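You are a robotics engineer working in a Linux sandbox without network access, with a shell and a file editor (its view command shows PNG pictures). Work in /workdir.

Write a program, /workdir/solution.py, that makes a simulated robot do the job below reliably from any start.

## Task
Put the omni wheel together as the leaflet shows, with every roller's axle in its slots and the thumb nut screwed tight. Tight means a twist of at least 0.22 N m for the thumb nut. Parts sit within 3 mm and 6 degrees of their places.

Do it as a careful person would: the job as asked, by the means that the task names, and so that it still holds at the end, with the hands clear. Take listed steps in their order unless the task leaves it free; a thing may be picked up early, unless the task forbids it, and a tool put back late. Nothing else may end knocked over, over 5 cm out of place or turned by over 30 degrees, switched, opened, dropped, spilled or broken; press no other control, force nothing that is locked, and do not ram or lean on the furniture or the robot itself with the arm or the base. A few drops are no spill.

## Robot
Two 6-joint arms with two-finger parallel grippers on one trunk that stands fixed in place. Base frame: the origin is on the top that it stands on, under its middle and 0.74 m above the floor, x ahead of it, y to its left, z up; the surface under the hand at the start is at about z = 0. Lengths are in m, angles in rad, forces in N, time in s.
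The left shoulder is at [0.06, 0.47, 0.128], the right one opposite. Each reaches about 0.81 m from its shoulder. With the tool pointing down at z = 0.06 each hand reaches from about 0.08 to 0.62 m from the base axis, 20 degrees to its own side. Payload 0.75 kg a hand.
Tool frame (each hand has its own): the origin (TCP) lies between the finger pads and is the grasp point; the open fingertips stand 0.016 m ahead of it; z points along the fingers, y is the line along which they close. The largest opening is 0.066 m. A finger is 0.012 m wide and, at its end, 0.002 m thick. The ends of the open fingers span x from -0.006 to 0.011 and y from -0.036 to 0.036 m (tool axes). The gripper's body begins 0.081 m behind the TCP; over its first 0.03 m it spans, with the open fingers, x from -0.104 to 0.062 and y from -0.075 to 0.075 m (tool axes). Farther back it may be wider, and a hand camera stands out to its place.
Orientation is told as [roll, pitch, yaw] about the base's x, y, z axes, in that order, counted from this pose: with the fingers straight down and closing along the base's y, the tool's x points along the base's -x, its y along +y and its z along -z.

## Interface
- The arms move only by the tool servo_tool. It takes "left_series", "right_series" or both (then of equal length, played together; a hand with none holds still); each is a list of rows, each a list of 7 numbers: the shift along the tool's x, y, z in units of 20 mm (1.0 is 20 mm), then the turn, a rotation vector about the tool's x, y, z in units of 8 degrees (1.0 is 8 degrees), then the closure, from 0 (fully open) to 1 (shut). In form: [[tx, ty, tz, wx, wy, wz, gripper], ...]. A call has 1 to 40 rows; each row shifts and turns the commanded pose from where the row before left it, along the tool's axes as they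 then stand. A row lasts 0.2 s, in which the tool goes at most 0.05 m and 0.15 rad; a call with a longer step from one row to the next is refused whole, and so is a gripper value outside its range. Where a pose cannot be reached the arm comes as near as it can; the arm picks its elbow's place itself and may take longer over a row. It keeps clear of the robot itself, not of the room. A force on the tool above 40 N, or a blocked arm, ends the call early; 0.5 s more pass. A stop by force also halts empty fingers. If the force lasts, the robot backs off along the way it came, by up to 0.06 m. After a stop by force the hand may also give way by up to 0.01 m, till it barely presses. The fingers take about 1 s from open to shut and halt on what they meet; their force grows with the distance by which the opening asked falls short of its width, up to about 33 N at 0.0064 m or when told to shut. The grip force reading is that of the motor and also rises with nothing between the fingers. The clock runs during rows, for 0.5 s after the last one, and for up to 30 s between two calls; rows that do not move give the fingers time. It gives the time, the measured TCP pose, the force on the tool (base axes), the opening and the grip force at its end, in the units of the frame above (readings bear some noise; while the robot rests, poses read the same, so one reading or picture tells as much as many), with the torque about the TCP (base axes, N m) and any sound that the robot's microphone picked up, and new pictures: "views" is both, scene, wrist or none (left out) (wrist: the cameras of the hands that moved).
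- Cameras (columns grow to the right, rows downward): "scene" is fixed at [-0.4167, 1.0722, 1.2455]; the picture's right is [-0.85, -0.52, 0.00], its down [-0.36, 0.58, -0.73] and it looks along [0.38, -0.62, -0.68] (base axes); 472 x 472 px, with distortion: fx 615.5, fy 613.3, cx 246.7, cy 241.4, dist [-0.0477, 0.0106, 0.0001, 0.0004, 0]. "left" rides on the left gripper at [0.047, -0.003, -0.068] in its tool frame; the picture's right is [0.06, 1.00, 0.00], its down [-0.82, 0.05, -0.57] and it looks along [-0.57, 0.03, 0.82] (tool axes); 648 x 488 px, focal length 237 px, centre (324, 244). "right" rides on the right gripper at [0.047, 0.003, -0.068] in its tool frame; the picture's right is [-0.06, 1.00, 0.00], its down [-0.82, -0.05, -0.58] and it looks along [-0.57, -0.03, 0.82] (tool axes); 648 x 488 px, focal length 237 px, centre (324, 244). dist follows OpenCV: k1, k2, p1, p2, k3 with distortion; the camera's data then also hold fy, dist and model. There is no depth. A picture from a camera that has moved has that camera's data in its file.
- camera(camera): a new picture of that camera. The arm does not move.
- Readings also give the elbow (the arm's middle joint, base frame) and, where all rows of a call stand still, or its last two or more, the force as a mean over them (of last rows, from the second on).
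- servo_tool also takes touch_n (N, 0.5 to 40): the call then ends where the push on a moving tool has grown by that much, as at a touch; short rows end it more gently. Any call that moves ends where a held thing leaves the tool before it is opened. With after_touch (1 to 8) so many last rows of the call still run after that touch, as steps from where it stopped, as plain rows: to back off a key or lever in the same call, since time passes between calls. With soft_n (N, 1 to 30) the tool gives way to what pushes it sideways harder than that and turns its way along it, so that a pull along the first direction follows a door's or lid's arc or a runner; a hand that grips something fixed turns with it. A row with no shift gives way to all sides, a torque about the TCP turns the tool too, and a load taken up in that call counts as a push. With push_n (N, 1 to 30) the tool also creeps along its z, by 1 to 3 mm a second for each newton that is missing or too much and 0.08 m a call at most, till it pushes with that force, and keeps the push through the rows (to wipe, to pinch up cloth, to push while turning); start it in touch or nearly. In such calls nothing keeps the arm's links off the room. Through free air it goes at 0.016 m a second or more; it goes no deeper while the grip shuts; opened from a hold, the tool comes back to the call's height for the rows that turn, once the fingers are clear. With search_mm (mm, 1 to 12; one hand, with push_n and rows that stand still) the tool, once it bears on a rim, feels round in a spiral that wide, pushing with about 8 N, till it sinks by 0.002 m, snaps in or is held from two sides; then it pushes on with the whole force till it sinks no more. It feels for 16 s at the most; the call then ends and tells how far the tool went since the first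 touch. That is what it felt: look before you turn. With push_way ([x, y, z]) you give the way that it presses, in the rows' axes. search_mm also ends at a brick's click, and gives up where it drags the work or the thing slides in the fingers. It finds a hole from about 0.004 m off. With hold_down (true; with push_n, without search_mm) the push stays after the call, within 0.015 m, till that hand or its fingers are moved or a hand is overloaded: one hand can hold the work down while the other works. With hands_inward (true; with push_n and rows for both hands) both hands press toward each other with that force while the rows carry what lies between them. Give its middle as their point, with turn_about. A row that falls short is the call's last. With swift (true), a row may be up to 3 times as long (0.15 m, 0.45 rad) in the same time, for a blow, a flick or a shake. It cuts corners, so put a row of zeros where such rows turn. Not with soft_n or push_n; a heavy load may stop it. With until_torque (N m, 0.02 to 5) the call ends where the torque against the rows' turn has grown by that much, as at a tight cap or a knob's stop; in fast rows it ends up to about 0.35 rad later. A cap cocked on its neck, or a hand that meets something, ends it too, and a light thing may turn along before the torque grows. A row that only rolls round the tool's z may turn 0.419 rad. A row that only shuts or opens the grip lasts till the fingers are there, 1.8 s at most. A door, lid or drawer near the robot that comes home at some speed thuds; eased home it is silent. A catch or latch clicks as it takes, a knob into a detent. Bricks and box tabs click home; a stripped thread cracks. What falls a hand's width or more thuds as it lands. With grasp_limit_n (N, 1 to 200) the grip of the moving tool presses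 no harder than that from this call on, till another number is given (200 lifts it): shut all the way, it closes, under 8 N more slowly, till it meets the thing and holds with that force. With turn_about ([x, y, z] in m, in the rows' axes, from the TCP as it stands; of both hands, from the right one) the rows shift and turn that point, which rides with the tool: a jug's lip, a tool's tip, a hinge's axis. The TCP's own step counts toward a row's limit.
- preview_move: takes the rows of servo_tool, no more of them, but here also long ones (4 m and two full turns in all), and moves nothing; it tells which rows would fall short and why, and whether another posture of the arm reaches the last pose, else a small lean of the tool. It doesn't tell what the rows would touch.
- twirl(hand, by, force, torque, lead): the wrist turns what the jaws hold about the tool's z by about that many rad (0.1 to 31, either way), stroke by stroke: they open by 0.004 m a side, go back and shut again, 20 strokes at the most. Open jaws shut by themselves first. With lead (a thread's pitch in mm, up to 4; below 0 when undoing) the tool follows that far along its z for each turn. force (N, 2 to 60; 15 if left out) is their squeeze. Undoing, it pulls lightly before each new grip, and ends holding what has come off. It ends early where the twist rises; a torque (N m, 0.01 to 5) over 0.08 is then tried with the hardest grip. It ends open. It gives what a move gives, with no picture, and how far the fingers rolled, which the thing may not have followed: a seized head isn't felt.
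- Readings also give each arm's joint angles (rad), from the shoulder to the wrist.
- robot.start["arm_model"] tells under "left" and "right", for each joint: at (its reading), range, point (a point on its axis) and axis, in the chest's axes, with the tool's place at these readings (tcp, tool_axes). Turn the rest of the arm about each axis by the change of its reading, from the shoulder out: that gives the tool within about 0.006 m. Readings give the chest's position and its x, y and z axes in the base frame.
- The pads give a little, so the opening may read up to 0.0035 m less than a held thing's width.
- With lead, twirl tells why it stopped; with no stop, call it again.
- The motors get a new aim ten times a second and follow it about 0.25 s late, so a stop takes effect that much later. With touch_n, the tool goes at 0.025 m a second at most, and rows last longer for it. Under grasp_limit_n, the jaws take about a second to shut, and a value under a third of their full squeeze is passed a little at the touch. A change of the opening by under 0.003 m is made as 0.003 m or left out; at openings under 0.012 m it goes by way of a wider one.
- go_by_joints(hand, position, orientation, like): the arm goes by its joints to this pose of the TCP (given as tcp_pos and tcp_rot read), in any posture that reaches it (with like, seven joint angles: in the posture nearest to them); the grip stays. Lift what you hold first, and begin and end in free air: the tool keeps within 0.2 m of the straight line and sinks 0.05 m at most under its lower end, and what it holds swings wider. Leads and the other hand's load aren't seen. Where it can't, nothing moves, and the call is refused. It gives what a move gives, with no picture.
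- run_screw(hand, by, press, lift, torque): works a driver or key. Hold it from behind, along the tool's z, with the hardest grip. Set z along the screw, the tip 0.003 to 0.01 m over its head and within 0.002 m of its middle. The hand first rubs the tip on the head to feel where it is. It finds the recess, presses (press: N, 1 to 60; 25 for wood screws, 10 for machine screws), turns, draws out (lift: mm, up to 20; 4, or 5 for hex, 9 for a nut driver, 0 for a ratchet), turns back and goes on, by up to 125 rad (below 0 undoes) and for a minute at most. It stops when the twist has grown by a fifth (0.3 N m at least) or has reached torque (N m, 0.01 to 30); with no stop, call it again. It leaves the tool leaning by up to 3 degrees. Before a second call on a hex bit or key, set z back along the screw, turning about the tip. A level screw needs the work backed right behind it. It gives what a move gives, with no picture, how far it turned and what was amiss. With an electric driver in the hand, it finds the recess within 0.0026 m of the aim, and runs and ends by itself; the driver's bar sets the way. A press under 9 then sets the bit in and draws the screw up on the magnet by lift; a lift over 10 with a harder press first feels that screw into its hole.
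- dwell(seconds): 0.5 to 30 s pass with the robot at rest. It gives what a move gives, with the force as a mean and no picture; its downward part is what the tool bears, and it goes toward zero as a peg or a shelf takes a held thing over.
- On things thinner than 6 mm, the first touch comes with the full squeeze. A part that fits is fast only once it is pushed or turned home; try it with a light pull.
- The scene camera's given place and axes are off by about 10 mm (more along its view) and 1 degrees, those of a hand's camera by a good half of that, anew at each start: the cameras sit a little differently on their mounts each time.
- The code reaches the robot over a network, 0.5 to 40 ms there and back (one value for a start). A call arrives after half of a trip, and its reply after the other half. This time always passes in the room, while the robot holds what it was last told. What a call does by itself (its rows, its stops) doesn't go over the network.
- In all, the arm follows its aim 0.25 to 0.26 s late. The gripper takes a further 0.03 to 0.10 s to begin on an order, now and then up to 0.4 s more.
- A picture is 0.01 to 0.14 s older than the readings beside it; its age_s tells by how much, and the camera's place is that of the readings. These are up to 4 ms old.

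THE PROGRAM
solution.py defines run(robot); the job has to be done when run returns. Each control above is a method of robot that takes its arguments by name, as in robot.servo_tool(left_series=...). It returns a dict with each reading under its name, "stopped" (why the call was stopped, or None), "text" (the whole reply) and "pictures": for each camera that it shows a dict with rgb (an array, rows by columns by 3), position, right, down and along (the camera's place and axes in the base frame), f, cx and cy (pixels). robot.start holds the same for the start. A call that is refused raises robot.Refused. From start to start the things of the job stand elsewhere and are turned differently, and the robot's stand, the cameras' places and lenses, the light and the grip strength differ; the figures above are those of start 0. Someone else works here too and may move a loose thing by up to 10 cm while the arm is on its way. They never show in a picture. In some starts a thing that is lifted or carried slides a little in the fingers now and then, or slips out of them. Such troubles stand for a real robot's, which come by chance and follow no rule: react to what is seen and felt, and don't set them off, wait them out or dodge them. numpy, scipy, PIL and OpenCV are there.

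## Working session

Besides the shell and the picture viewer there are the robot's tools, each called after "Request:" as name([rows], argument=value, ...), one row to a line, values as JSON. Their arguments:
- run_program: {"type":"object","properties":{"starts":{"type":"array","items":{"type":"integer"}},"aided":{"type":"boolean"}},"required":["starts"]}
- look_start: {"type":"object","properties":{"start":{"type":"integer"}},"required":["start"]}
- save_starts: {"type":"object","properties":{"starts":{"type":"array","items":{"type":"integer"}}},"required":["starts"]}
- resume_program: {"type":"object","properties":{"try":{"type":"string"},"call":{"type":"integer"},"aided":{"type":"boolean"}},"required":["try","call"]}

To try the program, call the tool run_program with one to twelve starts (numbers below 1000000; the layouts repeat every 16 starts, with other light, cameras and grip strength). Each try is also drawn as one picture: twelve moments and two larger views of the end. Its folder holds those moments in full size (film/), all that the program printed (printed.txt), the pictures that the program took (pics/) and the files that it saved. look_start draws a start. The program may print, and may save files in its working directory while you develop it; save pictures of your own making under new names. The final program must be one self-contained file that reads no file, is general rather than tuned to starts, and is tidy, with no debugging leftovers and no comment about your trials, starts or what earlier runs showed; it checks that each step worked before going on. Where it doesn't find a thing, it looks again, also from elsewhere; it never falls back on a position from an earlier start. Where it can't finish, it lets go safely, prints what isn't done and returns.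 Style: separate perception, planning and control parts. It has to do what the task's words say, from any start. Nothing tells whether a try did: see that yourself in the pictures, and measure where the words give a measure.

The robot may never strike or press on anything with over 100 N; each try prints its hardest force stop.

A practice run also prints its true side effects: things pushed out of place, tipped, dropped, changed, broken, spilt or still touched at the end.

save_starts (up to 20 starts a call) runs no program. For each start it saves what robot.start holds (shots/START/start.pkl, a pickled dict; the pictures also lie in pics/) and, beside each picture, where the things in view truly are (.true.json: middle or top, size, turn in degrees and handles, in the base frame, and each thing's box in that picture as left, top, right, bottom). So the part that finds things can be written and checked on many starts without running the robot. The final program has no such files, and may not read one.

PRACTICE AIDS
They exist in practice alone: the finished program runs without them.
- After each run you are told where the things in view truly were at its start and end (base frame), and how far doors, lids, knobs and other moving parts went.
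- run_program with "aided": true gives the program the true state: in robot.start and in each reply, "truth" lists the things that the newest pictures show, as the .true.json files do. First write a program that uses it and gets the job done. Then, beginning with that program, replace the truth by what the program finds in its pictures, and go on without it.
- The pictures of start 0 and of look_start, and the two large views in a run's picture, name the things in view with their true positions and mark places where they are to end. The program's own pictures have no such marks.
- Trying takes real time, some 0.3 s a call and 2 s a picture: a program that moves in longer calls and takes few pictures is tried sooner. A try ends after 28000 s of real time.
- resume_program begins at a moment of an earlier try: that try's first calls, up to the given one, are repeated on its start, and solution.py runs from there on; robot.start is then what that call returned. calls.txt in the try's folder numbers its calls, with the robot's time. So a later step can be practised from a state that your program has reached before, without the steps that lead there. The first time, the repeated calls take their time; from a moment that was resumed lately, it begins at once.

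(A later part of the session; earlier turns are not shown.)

```bash
cd /workdir; wc -l src/*.py; ls tools; cat tools/build.sh; cat tools/p_main.py
```

```text
   152 src/a_geometry.py
   203 src/b_parts.py
   365 src/c_perception.py
   429 src/d_world.py
   339 src/e_planning.py
   148 src/f_control.py
   631 src/g_task.py
  2267 total
at.py
ba.py
base.py
base2.py
build.sh
c2.py
calib_test.py
dev.py
dry.py
errs.py
fit_finger.py
fit_hub.py
fit_rest.py
fit_roller.py
fric.py
fric2.py
fric3.py
h_cal.py
h_load.py
harvest.py
kin.py
m_cal.py
m_cal2.py
mkstate.py
mont.py
o.py
o2.py
ov.py
p_drop.py
p_main.py
p_nut.py
p_stud.py
p_x.py
plot.py
probe_core.py
probe_fric.py
probe_stair.py
probe_survey.py
replay.py
sub.py
t_brace.py
t_cover.py
t_detect.py
t_fallen.py
t_load.py
t_plan.py
t_plan2.py
t_prop.py
t_roller.py
t_survey.py
t_tint.py
trk.py
vw.py
#!/bin/bash
cd /workdir; cat src/[a-g]_*.py tools/dev.py "$@" > solution.py; python3 -m py_compile solution.py
def run(robot): dev(robot,real_run)
```

```bash
cd /workdir; cat src/f_control.py
```

```text
# ======================================================================================
# Control
# ======================================================================================

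FULL_OPENING = 66.0
MIRROR = {"left": np.array([-1, 1, 1, -1, 1, -1]), "right": np.ones(6)}


def tool_jacobian(shoulder, joints):
    """Twist of the tool for each joint's turn (6 x 6)."""
    nudged = tool_pose(shoulder, joints + 1e-5 * np.eye(6))
    return twist_between(tool_pose(shoulder, joints), nudged).T / 1e-5


def joint_sag(joints):
    """How far the command must lie from a joint to bear its load."""
    return (gravity_load(joints) * [0, -2.7, -3.3, -10, -3, 0] + [0, 0, 7.1, 0, 0, 0]) / 1000


def joint_drag(joints):
    """How far the command must lead a moving joint to overcome its friction."""
    return (np.abs(gravity_load(joints)) * [0, 1.8, 1.3, 3, 0, 0] + [2.0, 6.0, 1.3, 1.9, 3.0, 3.0]) / 1000


class Arm:
    """One arm with its gripper, driven in terms of the joint angles that it reads."""

    def __init__(self, robot, side):
        self.robot, self.side = robot, side
        start = robot.start
        self.shoulder = 1000 * (np.array(start["arm_model"][side]["point"][1]) + start["chest position"])
        self.closure = 0.0
        self.read(start)
        self.aim = self.joints

    def read(self, reply):
        """Takes the joint angles that agree best with both the joint and the tool readings."""
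        side = self.side
        joints = np.delete(reply[side + "_joint angles"], 2) * MIRROR[side]
        axes = Rotation.from_euler("xyz", reply[side + "_tcp_rot"]).as_matrix()
        told = pose_of(axes, 1000 * np.array(reply[side + "_tcp_pos"])) @ TOOL_DOWN
        weight = 1 / np.array([8e-4] * 3 + [0.13] * 3)
        rows = tool_jacobian(self.shoulder, joints) * weight[:, None]
        miss = twist_between(tool_pose(self.shoulder, joints), told) * weight
        self.joints = joints + np.linalg.solve(rows.T @ rows + np.eye(6) / 5e-4 ** 2, rows.T @ miss)
        self.opening = 1000 * reply[side + "_gripper_width"]
        self.reply = reply

    def anchor(self):
        """Gives the servo an absolute command for where the arm stands, so that its aim is known."""
        self.aim = self.joints + joint_sag(self.joints)
        tool = tool_pose(self.shoulder, self.aim)
        angles = Rotation.from_matrix((tool @ TOOL_DOWN)[:3, :3]).as_euler("xyz")
        try:
            self.read(self.robot.go_by_joints(hand=self.side, position=(tool[:3, 3] / 1000).tolist(),
                                              orientation=angles.tolist()))
        except self.robot.Refused:
            self.aim = self.joints

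    def send(self, rows, **options):
        try:
            self.read(self.robot.servo_tool(**{self.side + "_series": rows}, **options))
        except self.robot.Refused as refusal:
            raise Setback(f"the {self.side} arm refused: {refusal}") from None

    def rows(self, aims):
        tools = tool_pose(self.shoulder, np.vstack([self.aim, aims]))
        steps = twist_between(tools[:-1], tools[1:])
        return np.c_[steps[:, 3:] / 20, steps[:, :3] / (8 * DEG), np.full(len(steps), self.closure)].tolist()

    def play(self, aims, **options):
        """Commands these joint angles, one a row. Returns why the robot stopped, or None."""
        for first in range(0, len(aims), 40):
            part = aims[first:first + 40]
            self.send(self.rows(part), **options)
            self.aim = part[-1]
            complaints = (line for line in self.reply["text"].splitlines() if "out of reach" in line or "short" in line)
            stop = self.reply["stopped"] or next(complaints, None)
            if stop:
                self.anchor()
                return stop
        return None

    def follow(self, path, speed=150.0, **options):
        """Eases along a path of joint angles that starts at the present ones, leading the friction."""
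        tools = tool_pose(self.shoulder, path)
        steps = twist_between(tools[:-1], tools[1:])
        rows = np.maximum(np.linalg.norm(steps[:, 3:], axis=1) / (0.2 * speed),
                          np.linalg.norm(steps[:, :3], axis=1) / 0.11) + 1e-9
        clock = np.r_[0, np.cumsum(rows)]
        count = int(np.ceil(clock[-1] * 1.15)) + 4
        pace = np.minimum(np.minimum(np.arange(count), np.arange(count)[::-1]) + 1, max(4, count // 8))
        times = np.r_[0, np.cumsum(pace) / pace.sum()] * clock[-1]
        way = np.stack([np.interp(times, clock, joint) for joint in path.T], 1)
        lead = np.clip(np.diff(way, axis=0) / (np.diff(times) / clock[-1])[:, None] / 0.003, -1, 1)
        aims = way[1:] + joint_sag(way[1:]) + joint_drag(way[1:]) * lead
        rest = aims[-1] - 0.6 * joint_drag(path[-1]) * lead[-1]
        return self.play(np.vstack([aims, aims[-1], aims[-1], rest]), **options)

    def settle(self, goal, gauge, tries=8):
        """Nudges waist, shoulder and elbow until each row of the gauge, applied to the tool's miss, is within 1."""
        rows = gauge @ tool_jacobian(self.shoulder, goal)[3:]
        drag, sag, stuck = joint_drag(goal), joint_sag(goal), np.zeros(6)
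        for _ in range(tries):
            miss = rows @ (goal - self.joints)
            if np.abs(miss).max() < 1:
                break
            step = np.r_[np.linalg.solve(rows[:, :3].T @ rows[:, :3] + np.eye(3) / 0.004 ** 2, rows[:, :3].T @ miss), 0, 0, 0]
            way = np.sign(step) * (np.abs(rows * step).max(0) > 0.35)
            lead, before = self.aim - self.joints - sag, self.joints
            pushing = np.maximum(way * lead, 0.7 * drag) + np.maximum(np.abs(step), 0.0006) * (0.9 + 0.5 * stuck)
            lead = np.where(way != 0, way * np.minimum(pushing, 2 * drag + 0.004 + np.abs(step)),
                            np.clip(lead, -0.4 * drag, 0.4 * drag))
            if self.play(np.tile(self.joints + sag + lead, (2, 1))):
                return False
            stuck = (stuck + 1) * (way != 0) * (way * (self.joints - before) < 0.2 * np.abs(step))
        return bool(np.abs(rows @ (goal - self.joints)).max() < 1)

    def roll(self, angle, pace=0.3, **options):
        """Rolls the wrist alone, by at most the pace in each row. Returns the torque that then opposes it."""
        count = int(np.ceil(abs(angle) / pace)) or 1
        still = [0] * 6 + [self.closure]
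        self.send([[0] * 5 + [angle / count / (8 * DEG), self.closure]] * count + [still] * 2, **options)
        self.aim = self.aim + [0, 0, 0, 0, 0, angle]
        if stop := self.reply["stopped"]:
            note("roll stop", stop)
            self.anchor()
            if "until_torque" not in options:
                raise Setback(f"the {self.side} wrist was stopped: {stop}")
        return -np.sign(angle) * tool_pose(self.shoulder, self.joints)[:3, 2] @ self.reply[self.side + "_ft_torque"]

    def press(self, force, way):
        """Presses along a direction of the tool's axes, and keeps pressing until the arm is next moved."""
        self.send([[0] * 6 + [self.closure]] * 15, push_n=force, push_way=way.tolist(), hold_down=True)

    def ease(self, **options):
        """Brings the command so close to where the arm stands that it urges no joint on."""
        rest, drag = self.joints + joint_sag(self.joints), 0.3 * joint_drag(self.joints)
        self.play((rest + np.clip(self.aim - rest, -drag, drag))[None], **options)

    def grip(self, opening):
        self.closure = float(np.clip(1 - opening / FULL_OPENING, 0, 1))
        self.play(np.tile(self.aim, (2, 1)))

    def picture(self):
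        self.ease(views="wrist")
        return self.reply["pictures"][self.side]
```

```bash
cd /workdir; sed -n 1,420p src/g_task.py
```

```text
class Hand:
    """An arm with its camera and what it holds, driven in terms of the fingers' true pose."""

    def __init__(self, robot, side):
        self.side, self.arm = side, Arm(robot, side)
        self.eye = Eye(self.arm, robot.start["pictures"][side])
        self.load = None
        self.parked = False
        self.arm.anchor()

    @property
    def tool(self):
        return self.eye.tool(self.arm.joints)

    @property
    def held(self):
        return self.tool @ self.load.pose

    def look(self, past_load=False):
        picture = self.arm.picture()
        blocked = [carry(self.load.pose, OUTLINES[self.load.name])] if past_load and self.load else []
        return View(picture, self.arm.joints, self.arm.opening, self.eye, blocked)

    def follow(self, path, speed):
        if path is None:
            raise Setback(f"the {self.side} arm has no way there")
        self.parked = False
        stop = self.arm.follow(path, speed)
        if stop:
            raise Setback(f"the {self.side} arm was stopped: {stop}")

    def settle(self, tool, axes, tolerances, tries=8):
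        """Brings the fingers to a pose, within a tolerance along each of the given axes."""
        gauge = (axes[:3, :3].T @ tool[:3, :3]) / np.array(tolerances, float)[:, None]
        return self.arm.settle(self.eye.joints(tool), gauge, tries)

    def holds(self, name):
        return WIDTHS[name][0] - 5 < self.arm.opening < WIDTHS[name][1] + 1.5


# ======================================================================================
# The job
# ======================================================================================

WIDTHS = {"roller": (27, 28), "hub": (15.5, 16), "blue": (30, 30), "black": (42, 42), "nut": (32.8, 34)}
LAST_GAP = 1.0                     # this much of the nut's way is left for when the wheel is steadied
LIGHT_PUSH, STEADYING_FORCE = 3.0, 12.0      # N
ENOUGH_TWIST, AIMED_TWIST = 0.26, 0.31       # N m; the task asks for 0.22
HOVER, ENTERED = 20.0, 9.5         # above its place, a plate is still clear of rollers and boss, or already on them
SAFE_LEVEL = 120.0                 # a hand up here, with a roller in it, clears all that stands on the table
MOST_SETBACKS, MOST_PER_GRIP = 16, 2
REST = (280, 440, 280, 6, 0)       # x, y, z, pitch and yaw (degrees) of the left hand; the right one mirrors it
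LOOKOUTS = (((320, 150, 245, 30, 50), (260, 225, 245, 30, 15), (260, 235, 260, 20, -40), REST),
            ((380, 205, 255, -20, 0), (185, 335, 230, 30, 50), (345, 270, 230, 35, 95), REST))


def lookout(side, x, y, z, pitch, yaw):
    sign = 1 if side == "left" else -1
    return shift(x, sign * y, z) @ turn(2, sign * yaw * DEG) @ turn(1, pitch * DEG) @ TOOL_DOWN


class Assembly:
    def __init__(self, robot):
        self.robot = robot
        self.hands = {side: Hand(robot, side) for side in SIDES}
        self.eyes = {side: hand.eye for side, hand in self.hands.items()}
        self.world = World(list(self.eyes.values()))
        self.setbacks = 0
        self.surveyed = False
        self.attempt = None         # the side and tool pose of the step in progress

    @property
    def planner(self):
        return Planner(self.world, self.eyes)

    # ---- moving

    def route_to(self, hand, tool):
        if self.world.leaflet is None:
            path = np.linspace(hand.arm.joints, hand.eye.joints(tool), 12)
        else:
            path = self.planner.route(hand.side, hand.arm.joints, tool, hand.arm.opening, hand.load)
        hand.follow(path, 160.0)

    def park(self, hand):
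        if not hand.parked:
            self.route_to(hand, lookout(hand.side, *REST))
            hand.parked = True

    def other(self, hand):
        return next(other for other in self.hands.values() if other is not hand)

    def travel(self, hand, tool):
        self.park(self.other(hand))
        self.route_to(hand, tool)

    def slide(self, hand, *tools, speed=50.0):
        hand.follow(self.planner.line(hand.side, [hand.tool, *tools]), speed)

    # ---- looking

    def look_round(self, lookouts):
        views = []
        for hand in sorted(self.hands.values(), key=lambda hand: abs(hand.tool[1, 3])):
            if not hand.load:
                hand.arm.grip(FULL_OPENING)
            own = []
            for place in lookouts:
                self.route_to(hand, lookout(hand.side, *place))
                own.append(hand.look(past_load=True))
            hand.parked = True
            if self.world.leaflet is None:
                hand.eye.mount, hand.eye.table_tint = find_mount(own), find_table_tint(own)
            views += own
        return views

    def survey(self):
        """Looks for everything, and again from elsewhere if something is missing."""
        world, views = self.world, []
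        in_hand = [hand.load.name for hand in self.hands.values() if hand.load]
        for lookouts in LOOKOUTS:
            views += self.look_round(lookouts)
            missing = world.survey(views, in_hand)
            note("survey", missing, world.doubted)
            if not missing:
                break
        for name in ON_HUB:
            if name in missing and name not in world.stack[1:]:
                world.locate_fallen(views, name)
        note("fallen parts", world.fallen)
        self.surveyed = True

    def sight(self, hand, name, pose):
        """Where a picture shows a part that should have this pose on the table."""
        world, view = self.world, hand.look()
        if name in world.fallen:
            believed = world.pose(name)
            seen, _ = world.sight_fallen(view, name, tumbled(believed, 12, 6, (0, -6, 6)))
        elif name == "roller":
            believed = site_of(pose)
            seen = world.sight_roller(view, believed, world.wheel_parts(world.wheel))
        elif name == "nut":
            believed = pose
            seen = world.sight_nut(view, pose)
        else:
            star = world.top if name == "hub" else name
            believed = world.pose(star)
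            seen = world.sight_star(view, star, stray=12.0)
        if seen is None:
            raise Setback(f"the {name} is not where it was")
        return seen @ inverse(believed) @ pose

    def check_load(self, hand, view):
        pose = self.world.sight_load(view, hand.load) if hand.holds(hand.load.name) else None
        if pose is None:
            raise Setback(f"the {hand.load.name} is not properly in the hand")
        note("slid", twist_between(inverse(hand.load.pose), inverse(pose)))
        hand.load.pose = pose

    def sight_wheel(self, hand, view, stray=8.0):
        pose = self.world.sight_star(view, self.world.top, hand.load, stray)
        if pose is None:
            raise Setback("the wheel is not where it was")
        return pose

    # ---- taking and leaving

    def approach(self, way):
        """Brings the open fingers over a part. Returns the hand and the part's pose as seen from there."""
        hand, name = self.hands[way.side], way.name
        self.attempt = way.side, way.source @ way.grip
        in_pocket = name == "roller" and apart(way.source, self.world.wheel) < RIM
        hand.arm.closure = 1 - (WIDTHS[name][1] + 9 if in_pocket else OPENINGS[name]) / FULL_OPENING
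        self.travel(hand, way.source @ way.grip @ shift(z=-32))
        return hand, self.sight(hand, name, way.source)

    def pick(self, way):
        (hand, source), name = self.approach(way), way.name
        goal = hand.eye.coaxial(source @ way.grip) if name == "nut" else source @ way.grip
        self.slide(hand, goal @ shift(z=-16), goal, speed=35.0)
        hand.settle(goal, goal, (1.0, 0.8, 1.0), tries=5)
        note("pick", name, twist_between(goal, hand.tool))
        if np.abs(twist_between(goal, hand.tool)[3:]).max() > 3:
            raise Setback(f"the fingers do not get down to the {name}")
        hand.arm.grip(0.0)
        if not hand.holds(name):
            raise Setback(f"the fingers have missed the {name}")
        held = inverse(hand.tool) @ source
        hand.load = Load(name, shift(y=-held[1, 3]) @ held if name == "roller" else held)
        self.world.take(name, source)
        lift = STUD_TOP + 12 - source[2, 3] if name in self.world.fallen else min(HEADROOM[name], 40)
        self.slide(hand, shift(z=max(lift, 20)) @ hand.tool)
        return hand

    def release(self, hand, back=30.0):
        """Opens the fingers a little and draws them back."""
        name = hand.load.name
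        hand.arm.ease()
        hand.arm.grip(WIDTHS[name][1] + 9)
        hand.load = None
        self.slide(hand, hand.tool @ shift(z=-back), speed=40.0)

    def put_down(self, hand, pose):
        name = hand.load.name
        self.attempt = hand.side, pose @ inverse(hand.load.pose)
        self.travel(hand, shift(z=25) @ pose @ inverse(hand.load.pose))
        if name != "hub" and (seen := self.world.sight_load(hand.look(), hand.load)) is not None:
            hand.load.pose = seen
        goal = pose @ inverse(hand.load.pose)
        self.slide(hand, shift(z=-1) @ goal, speed=30.0)
        hand.settle(shift(z=-1) @ goal, pose, (5, 5, 1.5), tries=3)
        lying = shift(*(hand.held[:2, 3] - pose[:2, 3])) @ pose
        self.release(hand)
        self.world.lay(name, lying)
        self.sight(hand, name, lying)

    def rescue(self, name):
        """Lays a fallen part flat on the table, unless it has slid into its place."""
        way = self.planner.rescue(name)
        if way.cost >= HOPELESS:
            raise Setback(f"no arm can take up the fallen {name}")
        hand, pose = self.approach(way)
        note("rescue", name, way.side, way.cost, pose[:3, 3], slant(pose) / DEG)
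        if self.world.is_in_place(name, pose):
            self.world.add(name, pose)
            self.sight_wheel(hand, hand.look())
        else:
            self.put_down(self.pick(way), way.target)
            self.surveyed = False

    # ---- rollers

    def check_pocket(self, hand, pocket):
        """Finds out from close by whether a pocket's roller is seated, lies loose on the wheel, or is not there."""
        world, top, view = self.world, self.world.top, hand.look()
        star = self.sight_wheel(hand, view)
        site, cover = star @ seat(top, pocket), world.wheel_parts(world.hub_under(star), but=(top, pocket))
        seen = world.sight_roller(view, site, cover, stray=8.0, swings=(0, -6, 6, -15, 15))
        miss = None if seen is None else inverse(site) @ seen
        note("seated", None if seen is None else twist_between(site, seen))
        world.doubted.discard(pocket)
        if miss is None or miss[2, 3] > 1.2 or abs(miss[1, 3]) > 2.5 or np.abs(miss[1:3, 0]).max() > 5 * DEG:
            world.filled[top].discard(pocket)
            if seen is not None:
                world.rollers.append(seen)
            elif len(world.rollers) < world.empty_pockets():
                raise Setback("a roller is not in its pocket")

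    def inspect(self, pocket):
        site = self.world.pose(self.world.top) @ seat(self.world.top, pocket)
        ends = self.planner.ends("roller", site, True)
        side = min(SIDES, key=lambda side: ends[side][1].min())
        poses, cost, _ = ends[side]
        grip, manner = np.unravel_index(cost.argmin(), cost.shape)
        self.attempt = side, poses[manner] @ GRIPS["roller"][0][grip]
        self.travel(self.hands[side], self.attempt[1] @ shift(z=-45))
        self.check_pocket(self.hands[side], pocket)

    def seat_roller(self, hand, pocket, target):
        """Dips the roller's one end into the pocket, moves that end up to the wall, then lowers the other."""
        world, top = self.world, self.world.top
        site = world.pose(top) @ seat(top, pocket)
        manner = inverse(site) @ target

        def tool(along, up, dip):
            dipped = shift(sense * along, 0, up) @ turn(1, -sense * dip * DEG)
            return site @ dipped @ manner @ inverse(hand.load.pose)

        def offset():
            return (inverse(site) @ hand.held)[:3, 3]

        dips = site @ shift(z=27) @ turn(1, np.array([-8, 8]) * DEG) @ manner @ inverse(hand.load.pose)
        sense = (1, -1)[self.planner.awkwardness(hand.side, dips).argmin()]
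        way_up = self.planner.rise(hand.side, hand.eye.joints(tool(0, 27, 8)), SAFE_LEVEL)
        if way_up is not None:
            self.travel(hand, hand.eye.tool(way_up[-1]))
            site = self.sight_wheel(hand, hand.look(), stray=12.0) @ seat(top, pocket)
        self.travel(hand, tool(0, 27, 8))
        for _ in range(4):
            view = hand.look()
            self.check_load(hand, view)
            site = self.sight_wheel(hand, view) @ seat(top, pocket)
            world.touched(top)
            self.slide(hand, tool(0, 21, 8), tool(0, 13, 8), speed=20.0)
            note("A0", offset())
            hand.settle(tool(0, 13, 8), site, (0.8, 0.6, 0.7))
            watch(self, hand, "A", site, pocket)
            self.slide(hand, tool(-2.0, 13, 8), speed=10.0)
            note("B0", offset())
            hand.settle(tool(-2.0, 13, 8), site, (0.7, 0.7, 1.0), tries=4)
            watch(self, hand, "B", site, pocket)
            self.slide(hand, tool(-1.5, 9, 6.5), tool(-0.6, 5, 2), tool(-0.3, -0.5, 0), speed=12.0)
            note("D0", offset())
            hand.settle(tool(-0.3, -0.5, 0), site, (3, 3, 1.5), tries=3)
            watch(self, hand, "D", site, pocket)
            if offset()[2] < 2.5:
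                break
            self.slide(hand, tool(0, 25, 8), speed=25.0)
        else:
            raise Setback("a roller does not go into its pocket")
        world.filled[top].add(pocket)
        world.doubted.add(pocket)
        self.release(hand, back=40.0)
        self.check_pocket(hand, pocket)

    # ---- plates

    def mount_plate(self, hand, target):
        """Threads a plate over the stud and the post, and lowers it over the rollers."""
        world, name = self.world, hand.load.name
        manner = inverse(world.wheel) @ target
        clear = STUD_TOP + 12 - target[2, 3]

        def tool(up, spin=0.0):
            return shift(z=up) @ world.wheel @ manner @ turn(2, spin * DEG) @ inverse(hand.load.pose)

        def offset():
            return twist_between(world.wheel @ manner, hand.held)

        self.travel(hand, self.planner.beside(hand.side, tool(clear), hand.load))
        view = hand.look()
        self.check_load(hand, view)
        self.sight_wheel(hand, view)
        self.travel(hand, tool(clear))
        self.check_load(hand, hand.look())
        entry = POST_TOP + 3 - target[2, 3]
        for up in (clear - 8, entry, entry - 12, HOVER) if name == "blue" else (clear - 8, HOVER):
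            self.slide(hand, tool(up), speed=15.0)
            note("plate0", up, offset())
            if offset()[5] > up + 7:
                break
            hand.settle(tool(up), target, (0.8, 0.8, 3), tries=4)
            note("plate", up, offset())
        else:
            for _ in range(3):
                self.slide(hand, tool(13), speed=10.0)
                note("plate entry0", offset())
                if offset()[5] > ENTERED:
                    hand.settle(tool(12.5), target, (0.6, 0.6, 1.2), tries=5)
                note("plate entry", offset())
                self.slide(hand, tool(4), speed=10.0)
                note("plate down", offset())
                if offset()[5] < ENTERED:
                    self.slide(hand, tool(-0.5), speed=10.0)
                    hand.settle(tool(-0.5), target, (3, 3, 1.5), tries=5)
                    break
            self.check_load(hand, hand.look())
        note("plate end", offset())
        for spin in (1.5, -1.5, 3, -3):
            if not 2.5 < offset()[5] < 14:
                break
            self.slide(hand, tool(offset()[5] - 4, spin), speed=3.0)
            self.slide(hand, tool(-0.5, spin), speed=10.0)
            note("wiggle", spin, offset())
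        if offset()[5] > 2.5:
            self.slide(hand, shift(z=clear - offset()[5]) @ hand.tool, speed=20.0)
            world.touched(world.top)
            if hand.load.setbacks:
                world.doubted |= world.filled[world.top]
            raise Setback(f"the {name} plate does not go down")
        world.add(name, world.wheel @ ON_HUB[name])
        self.release(hand, back=50.0)
        note("mounted", twist_between(world.pose(name), self.sight_wheel(hand, hand.look())))

    # ---- the nut

    def start_nut(self, hand, target):
        """Sets the nut on the stud and gives it its first stroke."""
        world = self.world
        manner = inverse(world.wheel) @ target
        manner = manner @ turn(2, hand.eye.joints(target @ inverse(hand.load.pose))[5] + STROKE / 2)

        def tool(up):
            return shift(z=up) @ wheel @ manner @ inverse(hand.load.pose)

        wheel, over = world.wheel, STUD_TOP - POST_TOP + 2
        self.travel(hand, tool(over + 6))
        view = hand.look()
        self.check_load(hand, view)
        wheel = world.hub_under(self.sight_wheel(hand, view))
        note("nut in hand", hand.load.pose[:3, 3], slant(hand.held) / DEG)
        askew = hand.eye.coaxial(np.eye(4)) @ hand.load.pose
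        if slant(TOOL_DOWN @ askew) > 6 * DEG or np.linalg.norm(askew[:2, 3]) > 2.5:
            hand.load.setbacks = MOST_PER_GRIP
            raise Setback("the nut sits askew in the fingers")
        self.slide(hand, tool(over), speed=10.0)
        hand.settle(tool(over), wheel, (0.5, 0.5, 1))
        note("over", (inverse(wheel @ manner) @ hand.held)[:3, 3])
        self.slide(hand, tool(THREAD_START + 1), speed=8.0)
        note("down", (inverse(wheel @ manner) @ hand.held)[:3, 3])
        world.touched(world.top)
        hand.arm.roll(STROKE, 0.2, push_n=LIGHT_PUSH)
        note("stroke", (inverse(wheel @ manner) @ hand.held)[:3, 3], *brief(hand.arm.reply, hand.side))
        hand.arm.anchor()
        if hand.held[2, 3] > target[2, 3] + THREAD_START + 3 or apart(hand.held, wheel) > 6:
            raise Setback("the nut does not take the thread")
        self.leave_nut(hand)
        hand.load = None
        world.add("nut", target)

    def leave_nut(self, hand):
        hand.arm.anchor()
        hand.arm.grip(OPENINGS["nut"])
        self.world.touched(self.world.top)

    def sight_started_nut(self, hand):
        """The pose of the nut on the stud, and its gap from the black plate."""
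        world, view = self.world, hand.look()
        wheel = world.hub_under(self.sight_wheel(hand, view))
        seen = world.sight_started_nut(view, wheel)
        if seen is None:
            world.stack.remove("nut")
            raise Setback("the nut is not on the stud")
        note("gap", seen[2, 3], heading(seen[:, 0]) / DEG, heading(wheel[:, 0]) / DEG, tr(hand.arm.reply))
        return wheel @ ON_HUB["nut"] @ shift(z=seen[2, 3]) @ turn(2, heading(seen[:, 0])), seen[2, 3]

    def grasp_nut(self, hand, nut, roll):
        """Grips the nut on the stud by its flats, with about the given wrist roll."""
```

```bash
cd /workdir; sed -n 420,640p src/g_task.py
```

```text
        """Grips the nut on the stud by its flats, with about the given wrist roll."""
        tools = like_poses("nut", nut, True)[0] @ GRIPS["nut"][0][0]
        tool = hand.eye.coaxial(tools[np.abs(hand.eye.joints(tools)[:, 5] - roll).argmin()])
        if hand.tool[2, 3] > tool[2, 3] + 12:
            self.travel(hand, shift(z=10) @ tool)
        hand.arm.roll(hand.eye.joints(tool)[5] - hand.arm.joints[5])
        self.slide(hand, tool, speed=20.0)
        hand.settle(tool, tool, (0.6, 0.9, 0.9), tries=5)
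        note("at nut", twist_between(tool, hand.tool))
        hand.arm.ease()
        hand.arm.grip(0.0)
        if not hand.holds("nut"):
            raise Setback("the fingers have missed the nut")

    def run_nut_down(self, hand):
        """Turns the nut in long strokes until it is about to meet the black plate. Returns its pose."""
        for _ in range(14):
            nut, gap = self.sight_started_nut(hand)
            if gap < LAST_GAP + 0.25:
                return nut
            angle = min(STROKE, (gap - LAST_GAP) / PITCH * 2 * np.pi)
            self.grasp_nut(hand, nut, -angle / 2)
            hand.arm.roll(angle, 0.3 if gap > 2.5 else 0.15, push_n=LIGHT_PUSH, until_torque=0.12)
            note("stroke", *brief(hand.arm.reply, hand.side))
            self.leave_nut(hand)
        raise Setback("the nut does not run down")

    def steady_wheel(self, hand, tool):
        """Presses the shut fingers on the black plate."""
        world = self.world
        manner = inverse(world.wheel) @ tool
        hand.arm.closure = 1.0
        self.route_to(hand, brace_approach(tool))
        seen = world.sight_star(hand.look(), world.top, stray=12.0)
        if seen is not None and abs(heading((inverse(tool @ inverse(manner)) @ world.hub_under(seen))[:, 0])) < 8 * DEG:
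            tool = world.hub_under(seen) @ manner
        self.slide(hand, shift(z=8) @ tool, shift(z=2) @ tool, speed=20.0)
        note("brace at", (hand.tool @ shift(z=16) - tool @ shift(z=16))[:3, 3])
        hand.arm.press(STEADYING_FORCE, -hand.tool[2, :3])
        note("braced", (hand.tool @ shift(z=16) - tool @ shift(z=16))[:3, 3], *brief(hand.arm.reply, hand.side))

    def twist_nut(self, hand, friction):
        """One short stroke in steps. Returns the greatest twist, as the mean of two readings in a row."""
        turned, twist, most, width = 0.0, 0.0, 0.0, hand.arm.opening
        while turned < SHORT_STROKE - 2 * DEG and most < AIMED_TWIST:
            step = min((12 if turned and twist < 0.16 else 5) * DEG, SHORT_STROKE - turned)
            before, twist = twist, hand.arm.roll(step, 3 * DEG) - friction
            turned, most = turned + step, max(most, (before + twist) / 2)
            note("twist", turned / DEG, twist, hand.arm.opening, [t[2] for t in tr(hand.arm.reply)], brief(hand.arm.reply, hand.side)[-1])
            if twist < most - 0.12 or abs(hand.arm.opening - width) > 0.7:      # the pads ride up the corners
                break
        return most

    def tighten(self):
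        """Runs the nut down, then tightens it while the other hand keeps the wheel from turning."""
        world = self.world
        hand = next((hand for hand in self.hands.values() if apart(hand.tool, world.wheel) < 20), None)
        if hand is None:
            hand = self.hands[self.planner.turner()]
            hand.arm.closure = 1 - OPENINGS["nut"] / FULL_OPENING
            tools = like_poses("nut", world.wheel @ ON_HUB["nut"], True)[0] @ GRIPS["nut"][0][0]
            self.travel(hand, shift(z=30) @ tools[np.abs(hand.eye.joints(tools)[:, 5]).argmin()])
        nut, helper = self.run_nut_down(hand), self.other(hand)
        plan = self.planner.brace(helper.side, hand.side)
        if plan is None:
            raise Setback("no hand can steady the wheel")
        brace, roll = plan
        friction = np.mean([hand.arm.roll(step * DEG, 3 * DEG) for step in (-12, 6, 6, 6, -6)])
        note("friction", friction)
        self.grasp_nut(hand, nut, roll)
        try:
            self.steady_wheel(helper, brace)
            twist = 0.0
            for _ in range(9):
                self.leave_nut(hand)
                self.grasp_nut(hand, self.sight_started_nut(hand)[0], roll)
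                before, twist = twist, self.twist_nut(hand, friction)
                if twist >= AIMED_TWIST or min(before, twist) >= ENOUGH_TWIST:
                    break
        finally:
            self.leave_nut(hand)
            helper.arm.anchor()
            self.slide(helper, shift(z=10) @ helper.tool, brace_approach(helper.tool))
            self.park(helper)
        if twist < ENOUGH_TWIST or self.sight_started_nut(hand)[1] > 2.0:
            raise Setback("the nut does not get tight")
        world.tight = True

    # ---- the order of work

    def next_transfer(self, name):
        """The next transfer, and whether it takes its part onto the wheel."""
        planner, world = self.planner, self.world
        if name == "roller":
            busy = [hand.side for hand in self.hands.values() if not hand.parked]
            shares = [(pocket, way) for star, pocket, way in planner.roller_shares() if star == world.top]
            pocket, way = min(shares, key=lambda share: share[1].cost + (share[1].side not in busy))
            source, target = site_of(way.source), world.pose(world.top) @ seat(world.top, pocket)
        else:
            way, source, target = planner.fitting(name), world.pose(name), world.wheel @ ON_HUB[name]
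        relay = planner.relay(name, source, target, way.cost - RELAY) if way.cost > 2 else None
        if relay is None and way.cost < HOPELESS:
            return way, True
        way = relay or planner.better_stand(1.0)
        if way is None:
            raise Setback(f"no arm can bring the {name} to the wheel")
        return way, False

    def deliver(self, hand, planned):
        world, planner, name = self.world, self.planner, hand.load.name
        if name == "roller":
            places = {k: world.pose(world.top) @ seat(world.top, k) for k in set(range(5)) - world.filled[world.top]}
        else:
            places = {None: world.wheel @ ON_HUB[name]}
        ends = {key: planner.destination(hand.side, hand.arm.joints, hand.load, place, True) for key, place in places.items()}
        key = min(ends, key=lambda key: ends[key][1] + 3 * (apart(places[key], planned) > 20))
        target, cost = ends[key]
        self.attempt = hand.side, target @ inverse(hand.load.pose)
        if cost >= HOPELESS:
            self.set_aside(hand)
        elif name == "roller":
            self.seat_roller(hand, key, target)
        elif name == "nut":
            self.start_nut(hand, target)
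        else:
            self.mount_plate(hand, target)

    def set_aside(self, hand):
        planner = self.planner
        ends = [planner.destination(hand.side, hand.arm.joints, hand.load, spot) for spot in planner.free_spots(hand.load.name)]
        self.put_down(hand, min(ends, key=lambda end: end[1])[0])

    def advance(self):
        """Does the next step of the job."""
        world, name = self.world, self.world.due()
        for hand in self.hands.values():
            if hand.load:
                wanted = hand.load.name == name and hand.load.setbacks < MOST_PER_GRIP
                if wanted and world.knows(world.top) and not world.doubted:
                    return self.deliver(hand, hand.held)
                return self.set_aside(hand)
        if world.fallen:
            return self.rescue(max(world.fallen, key=lambda name: world.pose(name)[2, 3]))
        if not world.knows(world.top):
            raise Setback("the wheel is not to be seen")
        if world.doubted:
            return self.inspect(min(world.doubted))
        if name is None:
            return self.tighten()
        if not world.knows(name):
            raise Setback(f"the next part ({name}) is not to be seen")
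        way, onto_wheel = self.next_transfer(name)
        note("next", way.name, way.side, way.cost, onto_wheel)
        hand = self.pick(way)
        return self.deliver(hand, way.target) if onto_wheel else self.put_down(hand, way.target)

    def stand_hub_well(self):
        """Moves the bare hub if the arms work much better at another place."""
        world = self.world
        busy = world.fallen or any(hand.load for hand in self.hands.values())
        if world.knows("hub") and not world.filled["hub"] and not busy:
            if way := self.planner.better_stand(5.0):
                note("stand", way.side, way.cost, way.source[:2, 3], way.target[:2, 3])
                self.put_down(self.pick(way), way.target)

    def back_off(self):
        """Frees the hands from whatever they were doing."""
        for hand in self.hands.values():
            if hand.load and not hand.holds(hand.load.name):
                hand.load = None
            if hand.load:
                hand.load.setbacks += 1
            elif hand.arm.closure > 0.9:
                hand.arm.grip(min(hand.arm.opening + 10, FULL_OPENING))
            if hand.tool[2, 3] < SAFE_LEVEL:
                path = self.planner.line(hand.side, [hand.tool, hand.tool @ shift(z=-30)])
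                hand.follow(self.planner.rise(hand.side, hand.arm.joints, SAFE_LEVEL) if path is None else path, 50.0)

    def work(self):
        """Works until the wheel is done or too much has gone wrong; after each setback it looks round anew."""
        while not self.world.tight and self.setbacks <= MOST_SETBACKS:
            self.attempt = None
            try:
                if not self.surveyed:
                    self.back_off()
                    self.survey()
                    self.stand_hub_well()
                self.advance()
            except Setback as setback:
                note("SETBACK", setback)
                print(f"Setback: {setback}")
                self.setbacks, self.surveyed = self.setbacks + 1, False
                self.world.shunned += [self.attempt] if self.attempt else []

    def withdraw(self):
        """Puts down what the hands hold and takes them out of the way."""
        steps = [self.back_off] + [partial(self.set_aside, hand) for hand in self.hands.values() if hand.load]
        for step in steps + [partial(self.park, hand) for hand in self.hands.values()]:
            try:
                step()
            except Setback as setback:
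                print(f"While withdrawing: {setback}")


def run(robot):
    job = Assembly(robot)
    try:
        job.work()
    finally:
        job.withdraw()
    left = job.world.left_to_do()
    print(f"Not done: {', '.join(left)}." if left else "The wheel is assembled and its nut is tight.")
```

```bash
cd /workdir; cat tools/dev.py; cat tools/p_stud.py; cat tools/dry.py; cat tools/sub.py
```

```text
import pickle, time, traceback
np.set_printoptions(precision=1, suppress=True, linewidth=200)
class Recorder:
    def __init__(s, robot):
        s._r = robot; s.start = robot.start; s.Refused = robot.Refused; s.log = [('start', {}, s._slim(robot.start), 0)]; s.t0=time.time(); s.now=0
    def _slim(s, r):
        r = dict(r); r['pictures'] = {k: {a: b for a, b in v.items() if a != 'rgb'} for k, v in r.get('pictures', {}).items()}; return r
    def __getattr__(s, name):
        f = getattr(s._r, name)
        def call(**kw):
            r = f(**kw); s.now=r.get('time_s',s.now); s.log.append((name, {k: (v if 'series' not in k else len(v)) for k, v in kw.items()}, s._slim(r), time.time()-s.t0)); return r
        return call
    def save(s): pickle.dump(s.log, open('log.pkl', 'wb'))
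REC=None; NOTES=open('notes.txt','w')
def fmt(x):
    if isinstance(x,Fit): return '%.2f/%d'%(x.support,x.count)
    if isinstance(x,np.ndarray) and x.shape==(6,): return '%sdeg %s'%(x[:3]/DEG,x[3:])
    if isinstance(x,float): return '%.2f'%x
    return str(x)
def note(*a):
    line='%d %.0fs '%(len(REC.log)-1,REC.now)+' '.join(fmt(x) for x in a); NOTES.write(line+'\n'); NOTES.flush()
    if a[0]=='END': print(line[:200])
WATCH=False
def watch(job,hand,tag,site,pocket):
    off=(inverse(site)@hand.held)[:3,3]
    if not WATCH: return note(tag,off)
    w=job.world; v=hand.look(); held=w.sight_load(v,hand.load); cam=inverse(v.pose)
    guess=cam@site@inverse(seat(w.top,pocket)); cover=[(SHAPES['roller'],inverse(v.eye.mount)@hand.load.pose)]+w.wheel_parts(w.hub_under(guess),but=w.top)
    f=v.fit(SHAPES[w.top],v.search(SHAPES[w.top],[guess],v.shifts_around(guess,4,4),cover),FLAT,cover); s=v.pose@f.pose@seat(w.top,pocket)
    if held is None: return note(tag,off,'load lost')
    r=site_of(hand.tool@held); r=r if r[:3,0]@s[:3,0]>0 else r@turn(2,np.pi)
    note(tag,off,'seen',twist_between(s,r),'hub moved',twist_between(site,s)[[2,3,4,5]]*[57.3,1,1,1],'slip',twist_between(hand.load.pose,held)[[0,1,3,4,5]]*[57.3,57.3,1,1,1],f)
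def dev(robot, body):
    global REC
    REC=Recorder(robot)
    try: body(REC)
    except Exception: print(traceback.format_exc()[-900:])
    finally: note('END','real %.0f'%(time.time()-REC.t0)); REC.save()
def snapshot(job):
    w=job.world
    return dict(world={k:v for k,v in vars(w).items() if k not in('calibration','due')},cal={k:v for k,v in vars(w.calibration).items() if k!='eyes'},
        hands={s:dict(eye=vars(h.eye),load=h.load and (h.load.name,h.load.pose,h.load.setbacks),parked=h.parked,arm={k:v for k,v in vars(h.arm).items() if k not in('robot','reply')}) for s,h in job.hands.items()})
def snap(job): pickle.dump(snapshot(job),open('state_%d.pkl'%(len(REC.log)-1),'wb'))
def restore(robot,path):
    d=pickle.load(open(path,'rb')); job=Assembly.__new__(Assembly); job.robot=robot; job.hands={}; job.setbacks=0; job.surveyed=True; job.attempt=None
    for s,h in d['hands'].items():
        H=job.hands[s]=Hand.__new__(Hand); H.side=s; H.eye=Eye.__new__(Eye); vars(H.eye).update(h['eye']); H.load=h['load'] and Load(*h['load']); H.parked=h['parked']
        H.arm=Arm.__new__(Arm); vars(H.arm).update(h['arm']); H.arm.robot=robot; H.arm.read(robot.start)
    job.eyes={s:h.eye for s,h in job.hands.items()}; job.world=World(list(job.eyes.values())); vars(job.world).update(d['world']); vars(job.world.calibration).update(d['cal'])
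    return job
def brief(r,side):
    L=r['text'].split('\n'); keep=[l for l in L if not l.startswith(('left_','right_','chest','time_s')) and 'joints allow' not in l]
    return 'F',np.array(r[side+'_ft_force']),'T',r[side+'_ft_torque'],'roll',r[side+'_joint angles'][6],'w',r[side+'_gripper_width'],r['stopped'],' '.join(keep)[:300]
def tr(r): return [(t['name'][:5],t['centre'],t['yaw'],t['tilt']) for t in r.get('truth',[]) if t['name'] in('thumb nut','wheel hub')]
_advance=Assembly.advance
def advance(s): snap(s); REC.save(); return _advance(s)
Assembly.advance=advance; real_run=run
STATE='/workdir/runs/029_start5/state_453.pkl'
def body(robot):
    job=restore(robot,STATE); world=job.world
    way,_=job.next_transfer('nut'); hand=job.pick(way); target=way.target
    manner = inverse(world.wheel) @ target
    manner = manner @ turn(2, hand.eye.joints(target @ inverse(hand.load.pose))[5] + STROKE / 2)
    tip=STUD_TOP-POST_TOP
    for err in [(0,0),(1.2,0),(0,-1.2),(-1.4,1.4),(0,2.2)]:
      for mode in ('settle','search'):
        def tool(up,x=0,y=0): return shift(err[0]+x,err[1]+y,up) @ wheel @ manner @ inverse(hand.load.pose)
        def off(): return (hand.held[:3,3]-(wheel@manner)[:3,3])
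        wheel=world.wheel; job.travel(hand,tool(tip+8)); view=hand.look(); job.check_load(hand,view); wheel=world.hub_under(job.sight_wheel(hand,view)); world.touched('black')
        job.slide(hand,tool(tip+2),speed=10.); hand.settle(tool(tip+2),wheel,(.5,.5,1)); out=[mode,err,'over',off()]; t=REC.now
        if mode=='settle':
            for x,y in [(0,0),*polygon(1.2,5)]:
                hand.settle(tool(tip-2.5,x,y),wheel,(.4,.4,.8),tries=4); out.append(off())
                if off()[2]<tip-1.3: break
        else:
            job.slide(hand,tool(THREAD_START+1),speed=8.); out.append(off())
            if off()[2]>tip-1.3:
                hand.arm.send([[0]*6+[1.]]*5,push_n=3,search_mm=3); out+=[off(),brief(hand.arm.reply,hand.side)[-1]]; hand.arm.anchor()
        note('TRIAL',*out,'%.0f s'%(REC.now-t))
        job.slide(hand,shift(z=tip+8-off()[2])@hand.tool,speed=15.)
def run(robot): dev(robot,body)
# kinematic dry run of the whole job: ideal arms, ideal sight
import sys,time,pickle,json,glob,traceback,warnings
for f in sorted(glob.glob('/workdir/src/[a-g]_*.py')): exec(compile(open(f).read(),f,'exec'))
np.set_printoptions(precision=2,suppress=True,linewidth=200)
LOG=[]; VERB=False
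def note(*a):
    if VERB: print('   ',*a)
    if a[0]=='next': LOG.append(f'{a[2][0]}{a[1][:2] if a[1]!="roller" else ""}{a[3]:.1f}'+('' if a[4] else 'R'))
    if a[0]=='stand': LOG.append(f'(hub {a[3].round()}>{a[4].round()})')
    if a[0]=='SETBACK': LOG.append(f'<<{a[1]}>>')
    if a[0]=='brace': LOG.append(f'brace{a[1][0]:.1f}')
def watch(*a): pass
def brief(*a): return ['']
def tr(*a): return []
_print=print
S={}
def follow(s,path,speed=0,**k):
    assert np.isfinite(path).all()
    S['elbow']=min(S['elbow'],path[:,2].min()); s.joints=path[-1].copy()
    J=S['job']
    if J.world.leaflet is not None:
        T=J.eyes[s.side].tool(path); r=J.planner.body_room(T).min()
        if r<S['room']: S['room']=r; S['where']=(len(LOG),T[J.planner.body_room(T).argmin()][:3,3].round())
def settle(s,goal,gauge,tries=0):
    assert np.isfinite(goal).all()
    S['fine']=min(S['fine'],goal[2]); s.joints=goal.copy(); return True
def roll(s,a,pace=0,**k):
    s.joints=s.joints+[0,0,0,0,0,a]; assert abs(s.joints[5])<3.1,s.joints
    if 'push_n' in k: S['gap']-=a/2/np.pi*PITCH
    return .4 if s.closure>.9 else 0
def grip(s,o): s.closure=1-o/66; s.opening=max(o,30)
Arm.follow,Arm.settle,Arm.roll,Arm.grip=follow,settle,roll,grip
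Arm.anchor=Arm.ease=Arm.press=lambda *a,**k:None
Hand.look=lambda s,**k:None; Hand.holds=lambda s,n:True
def jit(mm,deg): return twisted(np.r_[0,0,RNG.normal()*deg*DEG,RNG.normal(size=2)*mm,0])
World.sight_star=lambda s,v,name,*a,**k:s.pose(name)
World.sight_roller=lambda s,v,site,*a,**k:site@(jit(2,1.5) if 'swings' not in k else np.eye(4))
World.sight_nut=lambda s,v,p,*a,**k:p@jit(2,5)
def sight_load(s,v,load):
    if getattr(load,'seen',0): return load.pose
    load.seen=1; return twisted(RNG.normal(size=6)*[.005,.03 if load.name!='nut' else .005,.01,.6,.3,1])@load.pose
World.sight_load=sight_load
World.sight_started_nut=lambda s,v,h:shift(z=S['gap'])@turn(2,RNG.uniform(0,.5))
def layout(w,k,noise,moved):
    T={}
    for f in glob.glob(f'/workdir/shots/{k}/pics/*.true.json'):
        j=json.load(open(f)); j=j if isinstance(j,list) else j.get('things',j)
        for t in j: T[t['name'],tuple(t['centre'])]=t
    w.leaflet={4:shift(490,-23),9:shift(510,84),10:shift(518,-107),14:shift(503,-6),2:shift(530,60),8:shift(510,10),5:shift(515,0)}.get(k,shift(515,0))
    G=jit(4*noise,.6*noise)
    for (n,c),t in T.items():
        p=G@shift(c[0]*1000,c[1]*1000)@turn(2,t['yaw']*DEG)
        if n=='roller':
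            if all(apart(p,r)>20 for r in w.rollers): w.rollers.append(shift(z=21)@p@turn(2,np.pi/2))
        elif n=='roller holder':
            for i in range(-2,3):
                if all(apart(p@shift(0,58.1*i,21),r)>20 for r in w.rollers): w.rollers.append(p@shift(0,58.1*i,21))
        elif n=='thumb nut': w.nut=p
        elif 'leaf' in n: w.leaflet=p@turn(2,np.pi/2)@shift(-96.5)
        else:
            m={'wheel hub':'hub','blue hub plate':'blue','black hub plate':'black'}[n]; w.calibration.restart(m,p@turn(2,STEP/2*(m=='blue'))); w.placed.add(m)
    w.leaflet=w.leaflet@jit(6*noise,1.5*noise); w.holder_seats=[s[:2,3] for s in w.rollers]
    if len(w.rollers)!=10 or len(w.placed)!=3 or w.nut is None: LOG.append('INCOMPLETE')
    if moved:
        n=RNG.choice(['hub','blue','black','nut']); old=w.pose(n); w.take(n,old)
        for _ in range(100):
            a=RNG.uniform(0,7); p=shift(*RNG.uniform(50,100)*np.array([np.cos(a),np.sin(a)]))@old@turn(2,RNG.uniform(-1,1))
            P=Planner(w,{}); r=RIM if n!='nut' else 20
            if min(gap_to(p[None,None,:3,3],P.pillars)[0],P.gap_to_leaflet(p[None,None,:3,3])[0])>r+3 and p[0,3]>50: break
        else: p=old
        w.lay(n,p); LOG.append(f'[{n} at {p[:2,3].round()}]')
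def dry(k,seed,moved=False):
    global RNG
    RNG=np.random.default_rng(1000*seed+k); LOG.clear()
    class R: start=pickle.load(open(f'/workdir/shots/{k}/start.pkl','rb'))
    job=Assembly(R); S.update(job=job,elbow=9,fine=9,room=999,gap=7.5,where=None)
    for e in job.eyes.values(): e.errors=e.errors+RNG.normal(size=18)*Eye.SPREAD*(seed>0)
    first=[1]
    def survey():
        if first:
            first.pop(); job.look_round.__func__
            for h in job.hands.values(): h.arm.joints=h.eye.joints(lookout(h.side,*REST)); h.parked=True
            layout(job.world,k,seed>0,moved)
            if seed==1: [job.look_round(l) for l in LOOKOUTS]
        else: job.look_round(LOOKOUTS[0])
        job.surveyed=True
    job.survey=survey; t=time.time(); globals()['print']=lambda *a:_print(*a) if VERB else None
    try: job.work(); job.withdraw()
    except Exception: LOG.append(traceback.format_exc()[-700:])
    globals()['print']=_print
    print(k,seed,'OK ' if job.world.tight else 'FAIL',f"elbow {S['elbow']:.2f} fine {S['fine']:.2f} room {S['room']:.0f}",S['where'] if S['room']<3 else '',' '.join(LOG)[:520],'%.0fs'%(time.time()-t),flush=True)
    return job
if __name__=='__main__':
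    ks=range(16) if sys.argv[1]=='all' else eval('['+sys.argv[1]+']'); VERB='v' in sys.argv
    for seed in eval('['+sys.argv[2]+']'):
        for k in ks: dry(k,seed,'m' in sys.argv)
def sub(p,pairs):
    p='/workdir/src/'+p; s=open(p).read()
    for a,b in pairs:
        if isinstance(a,tuple): i=s.index(a[0]); j=s.index(a[1],i); s=s[:i]+b+s[j:]
        else:
            assert s.count(a)==1,(p,a,s.count(a)); s=s.replace(a,b)
    open(p,'w').write(s)
```

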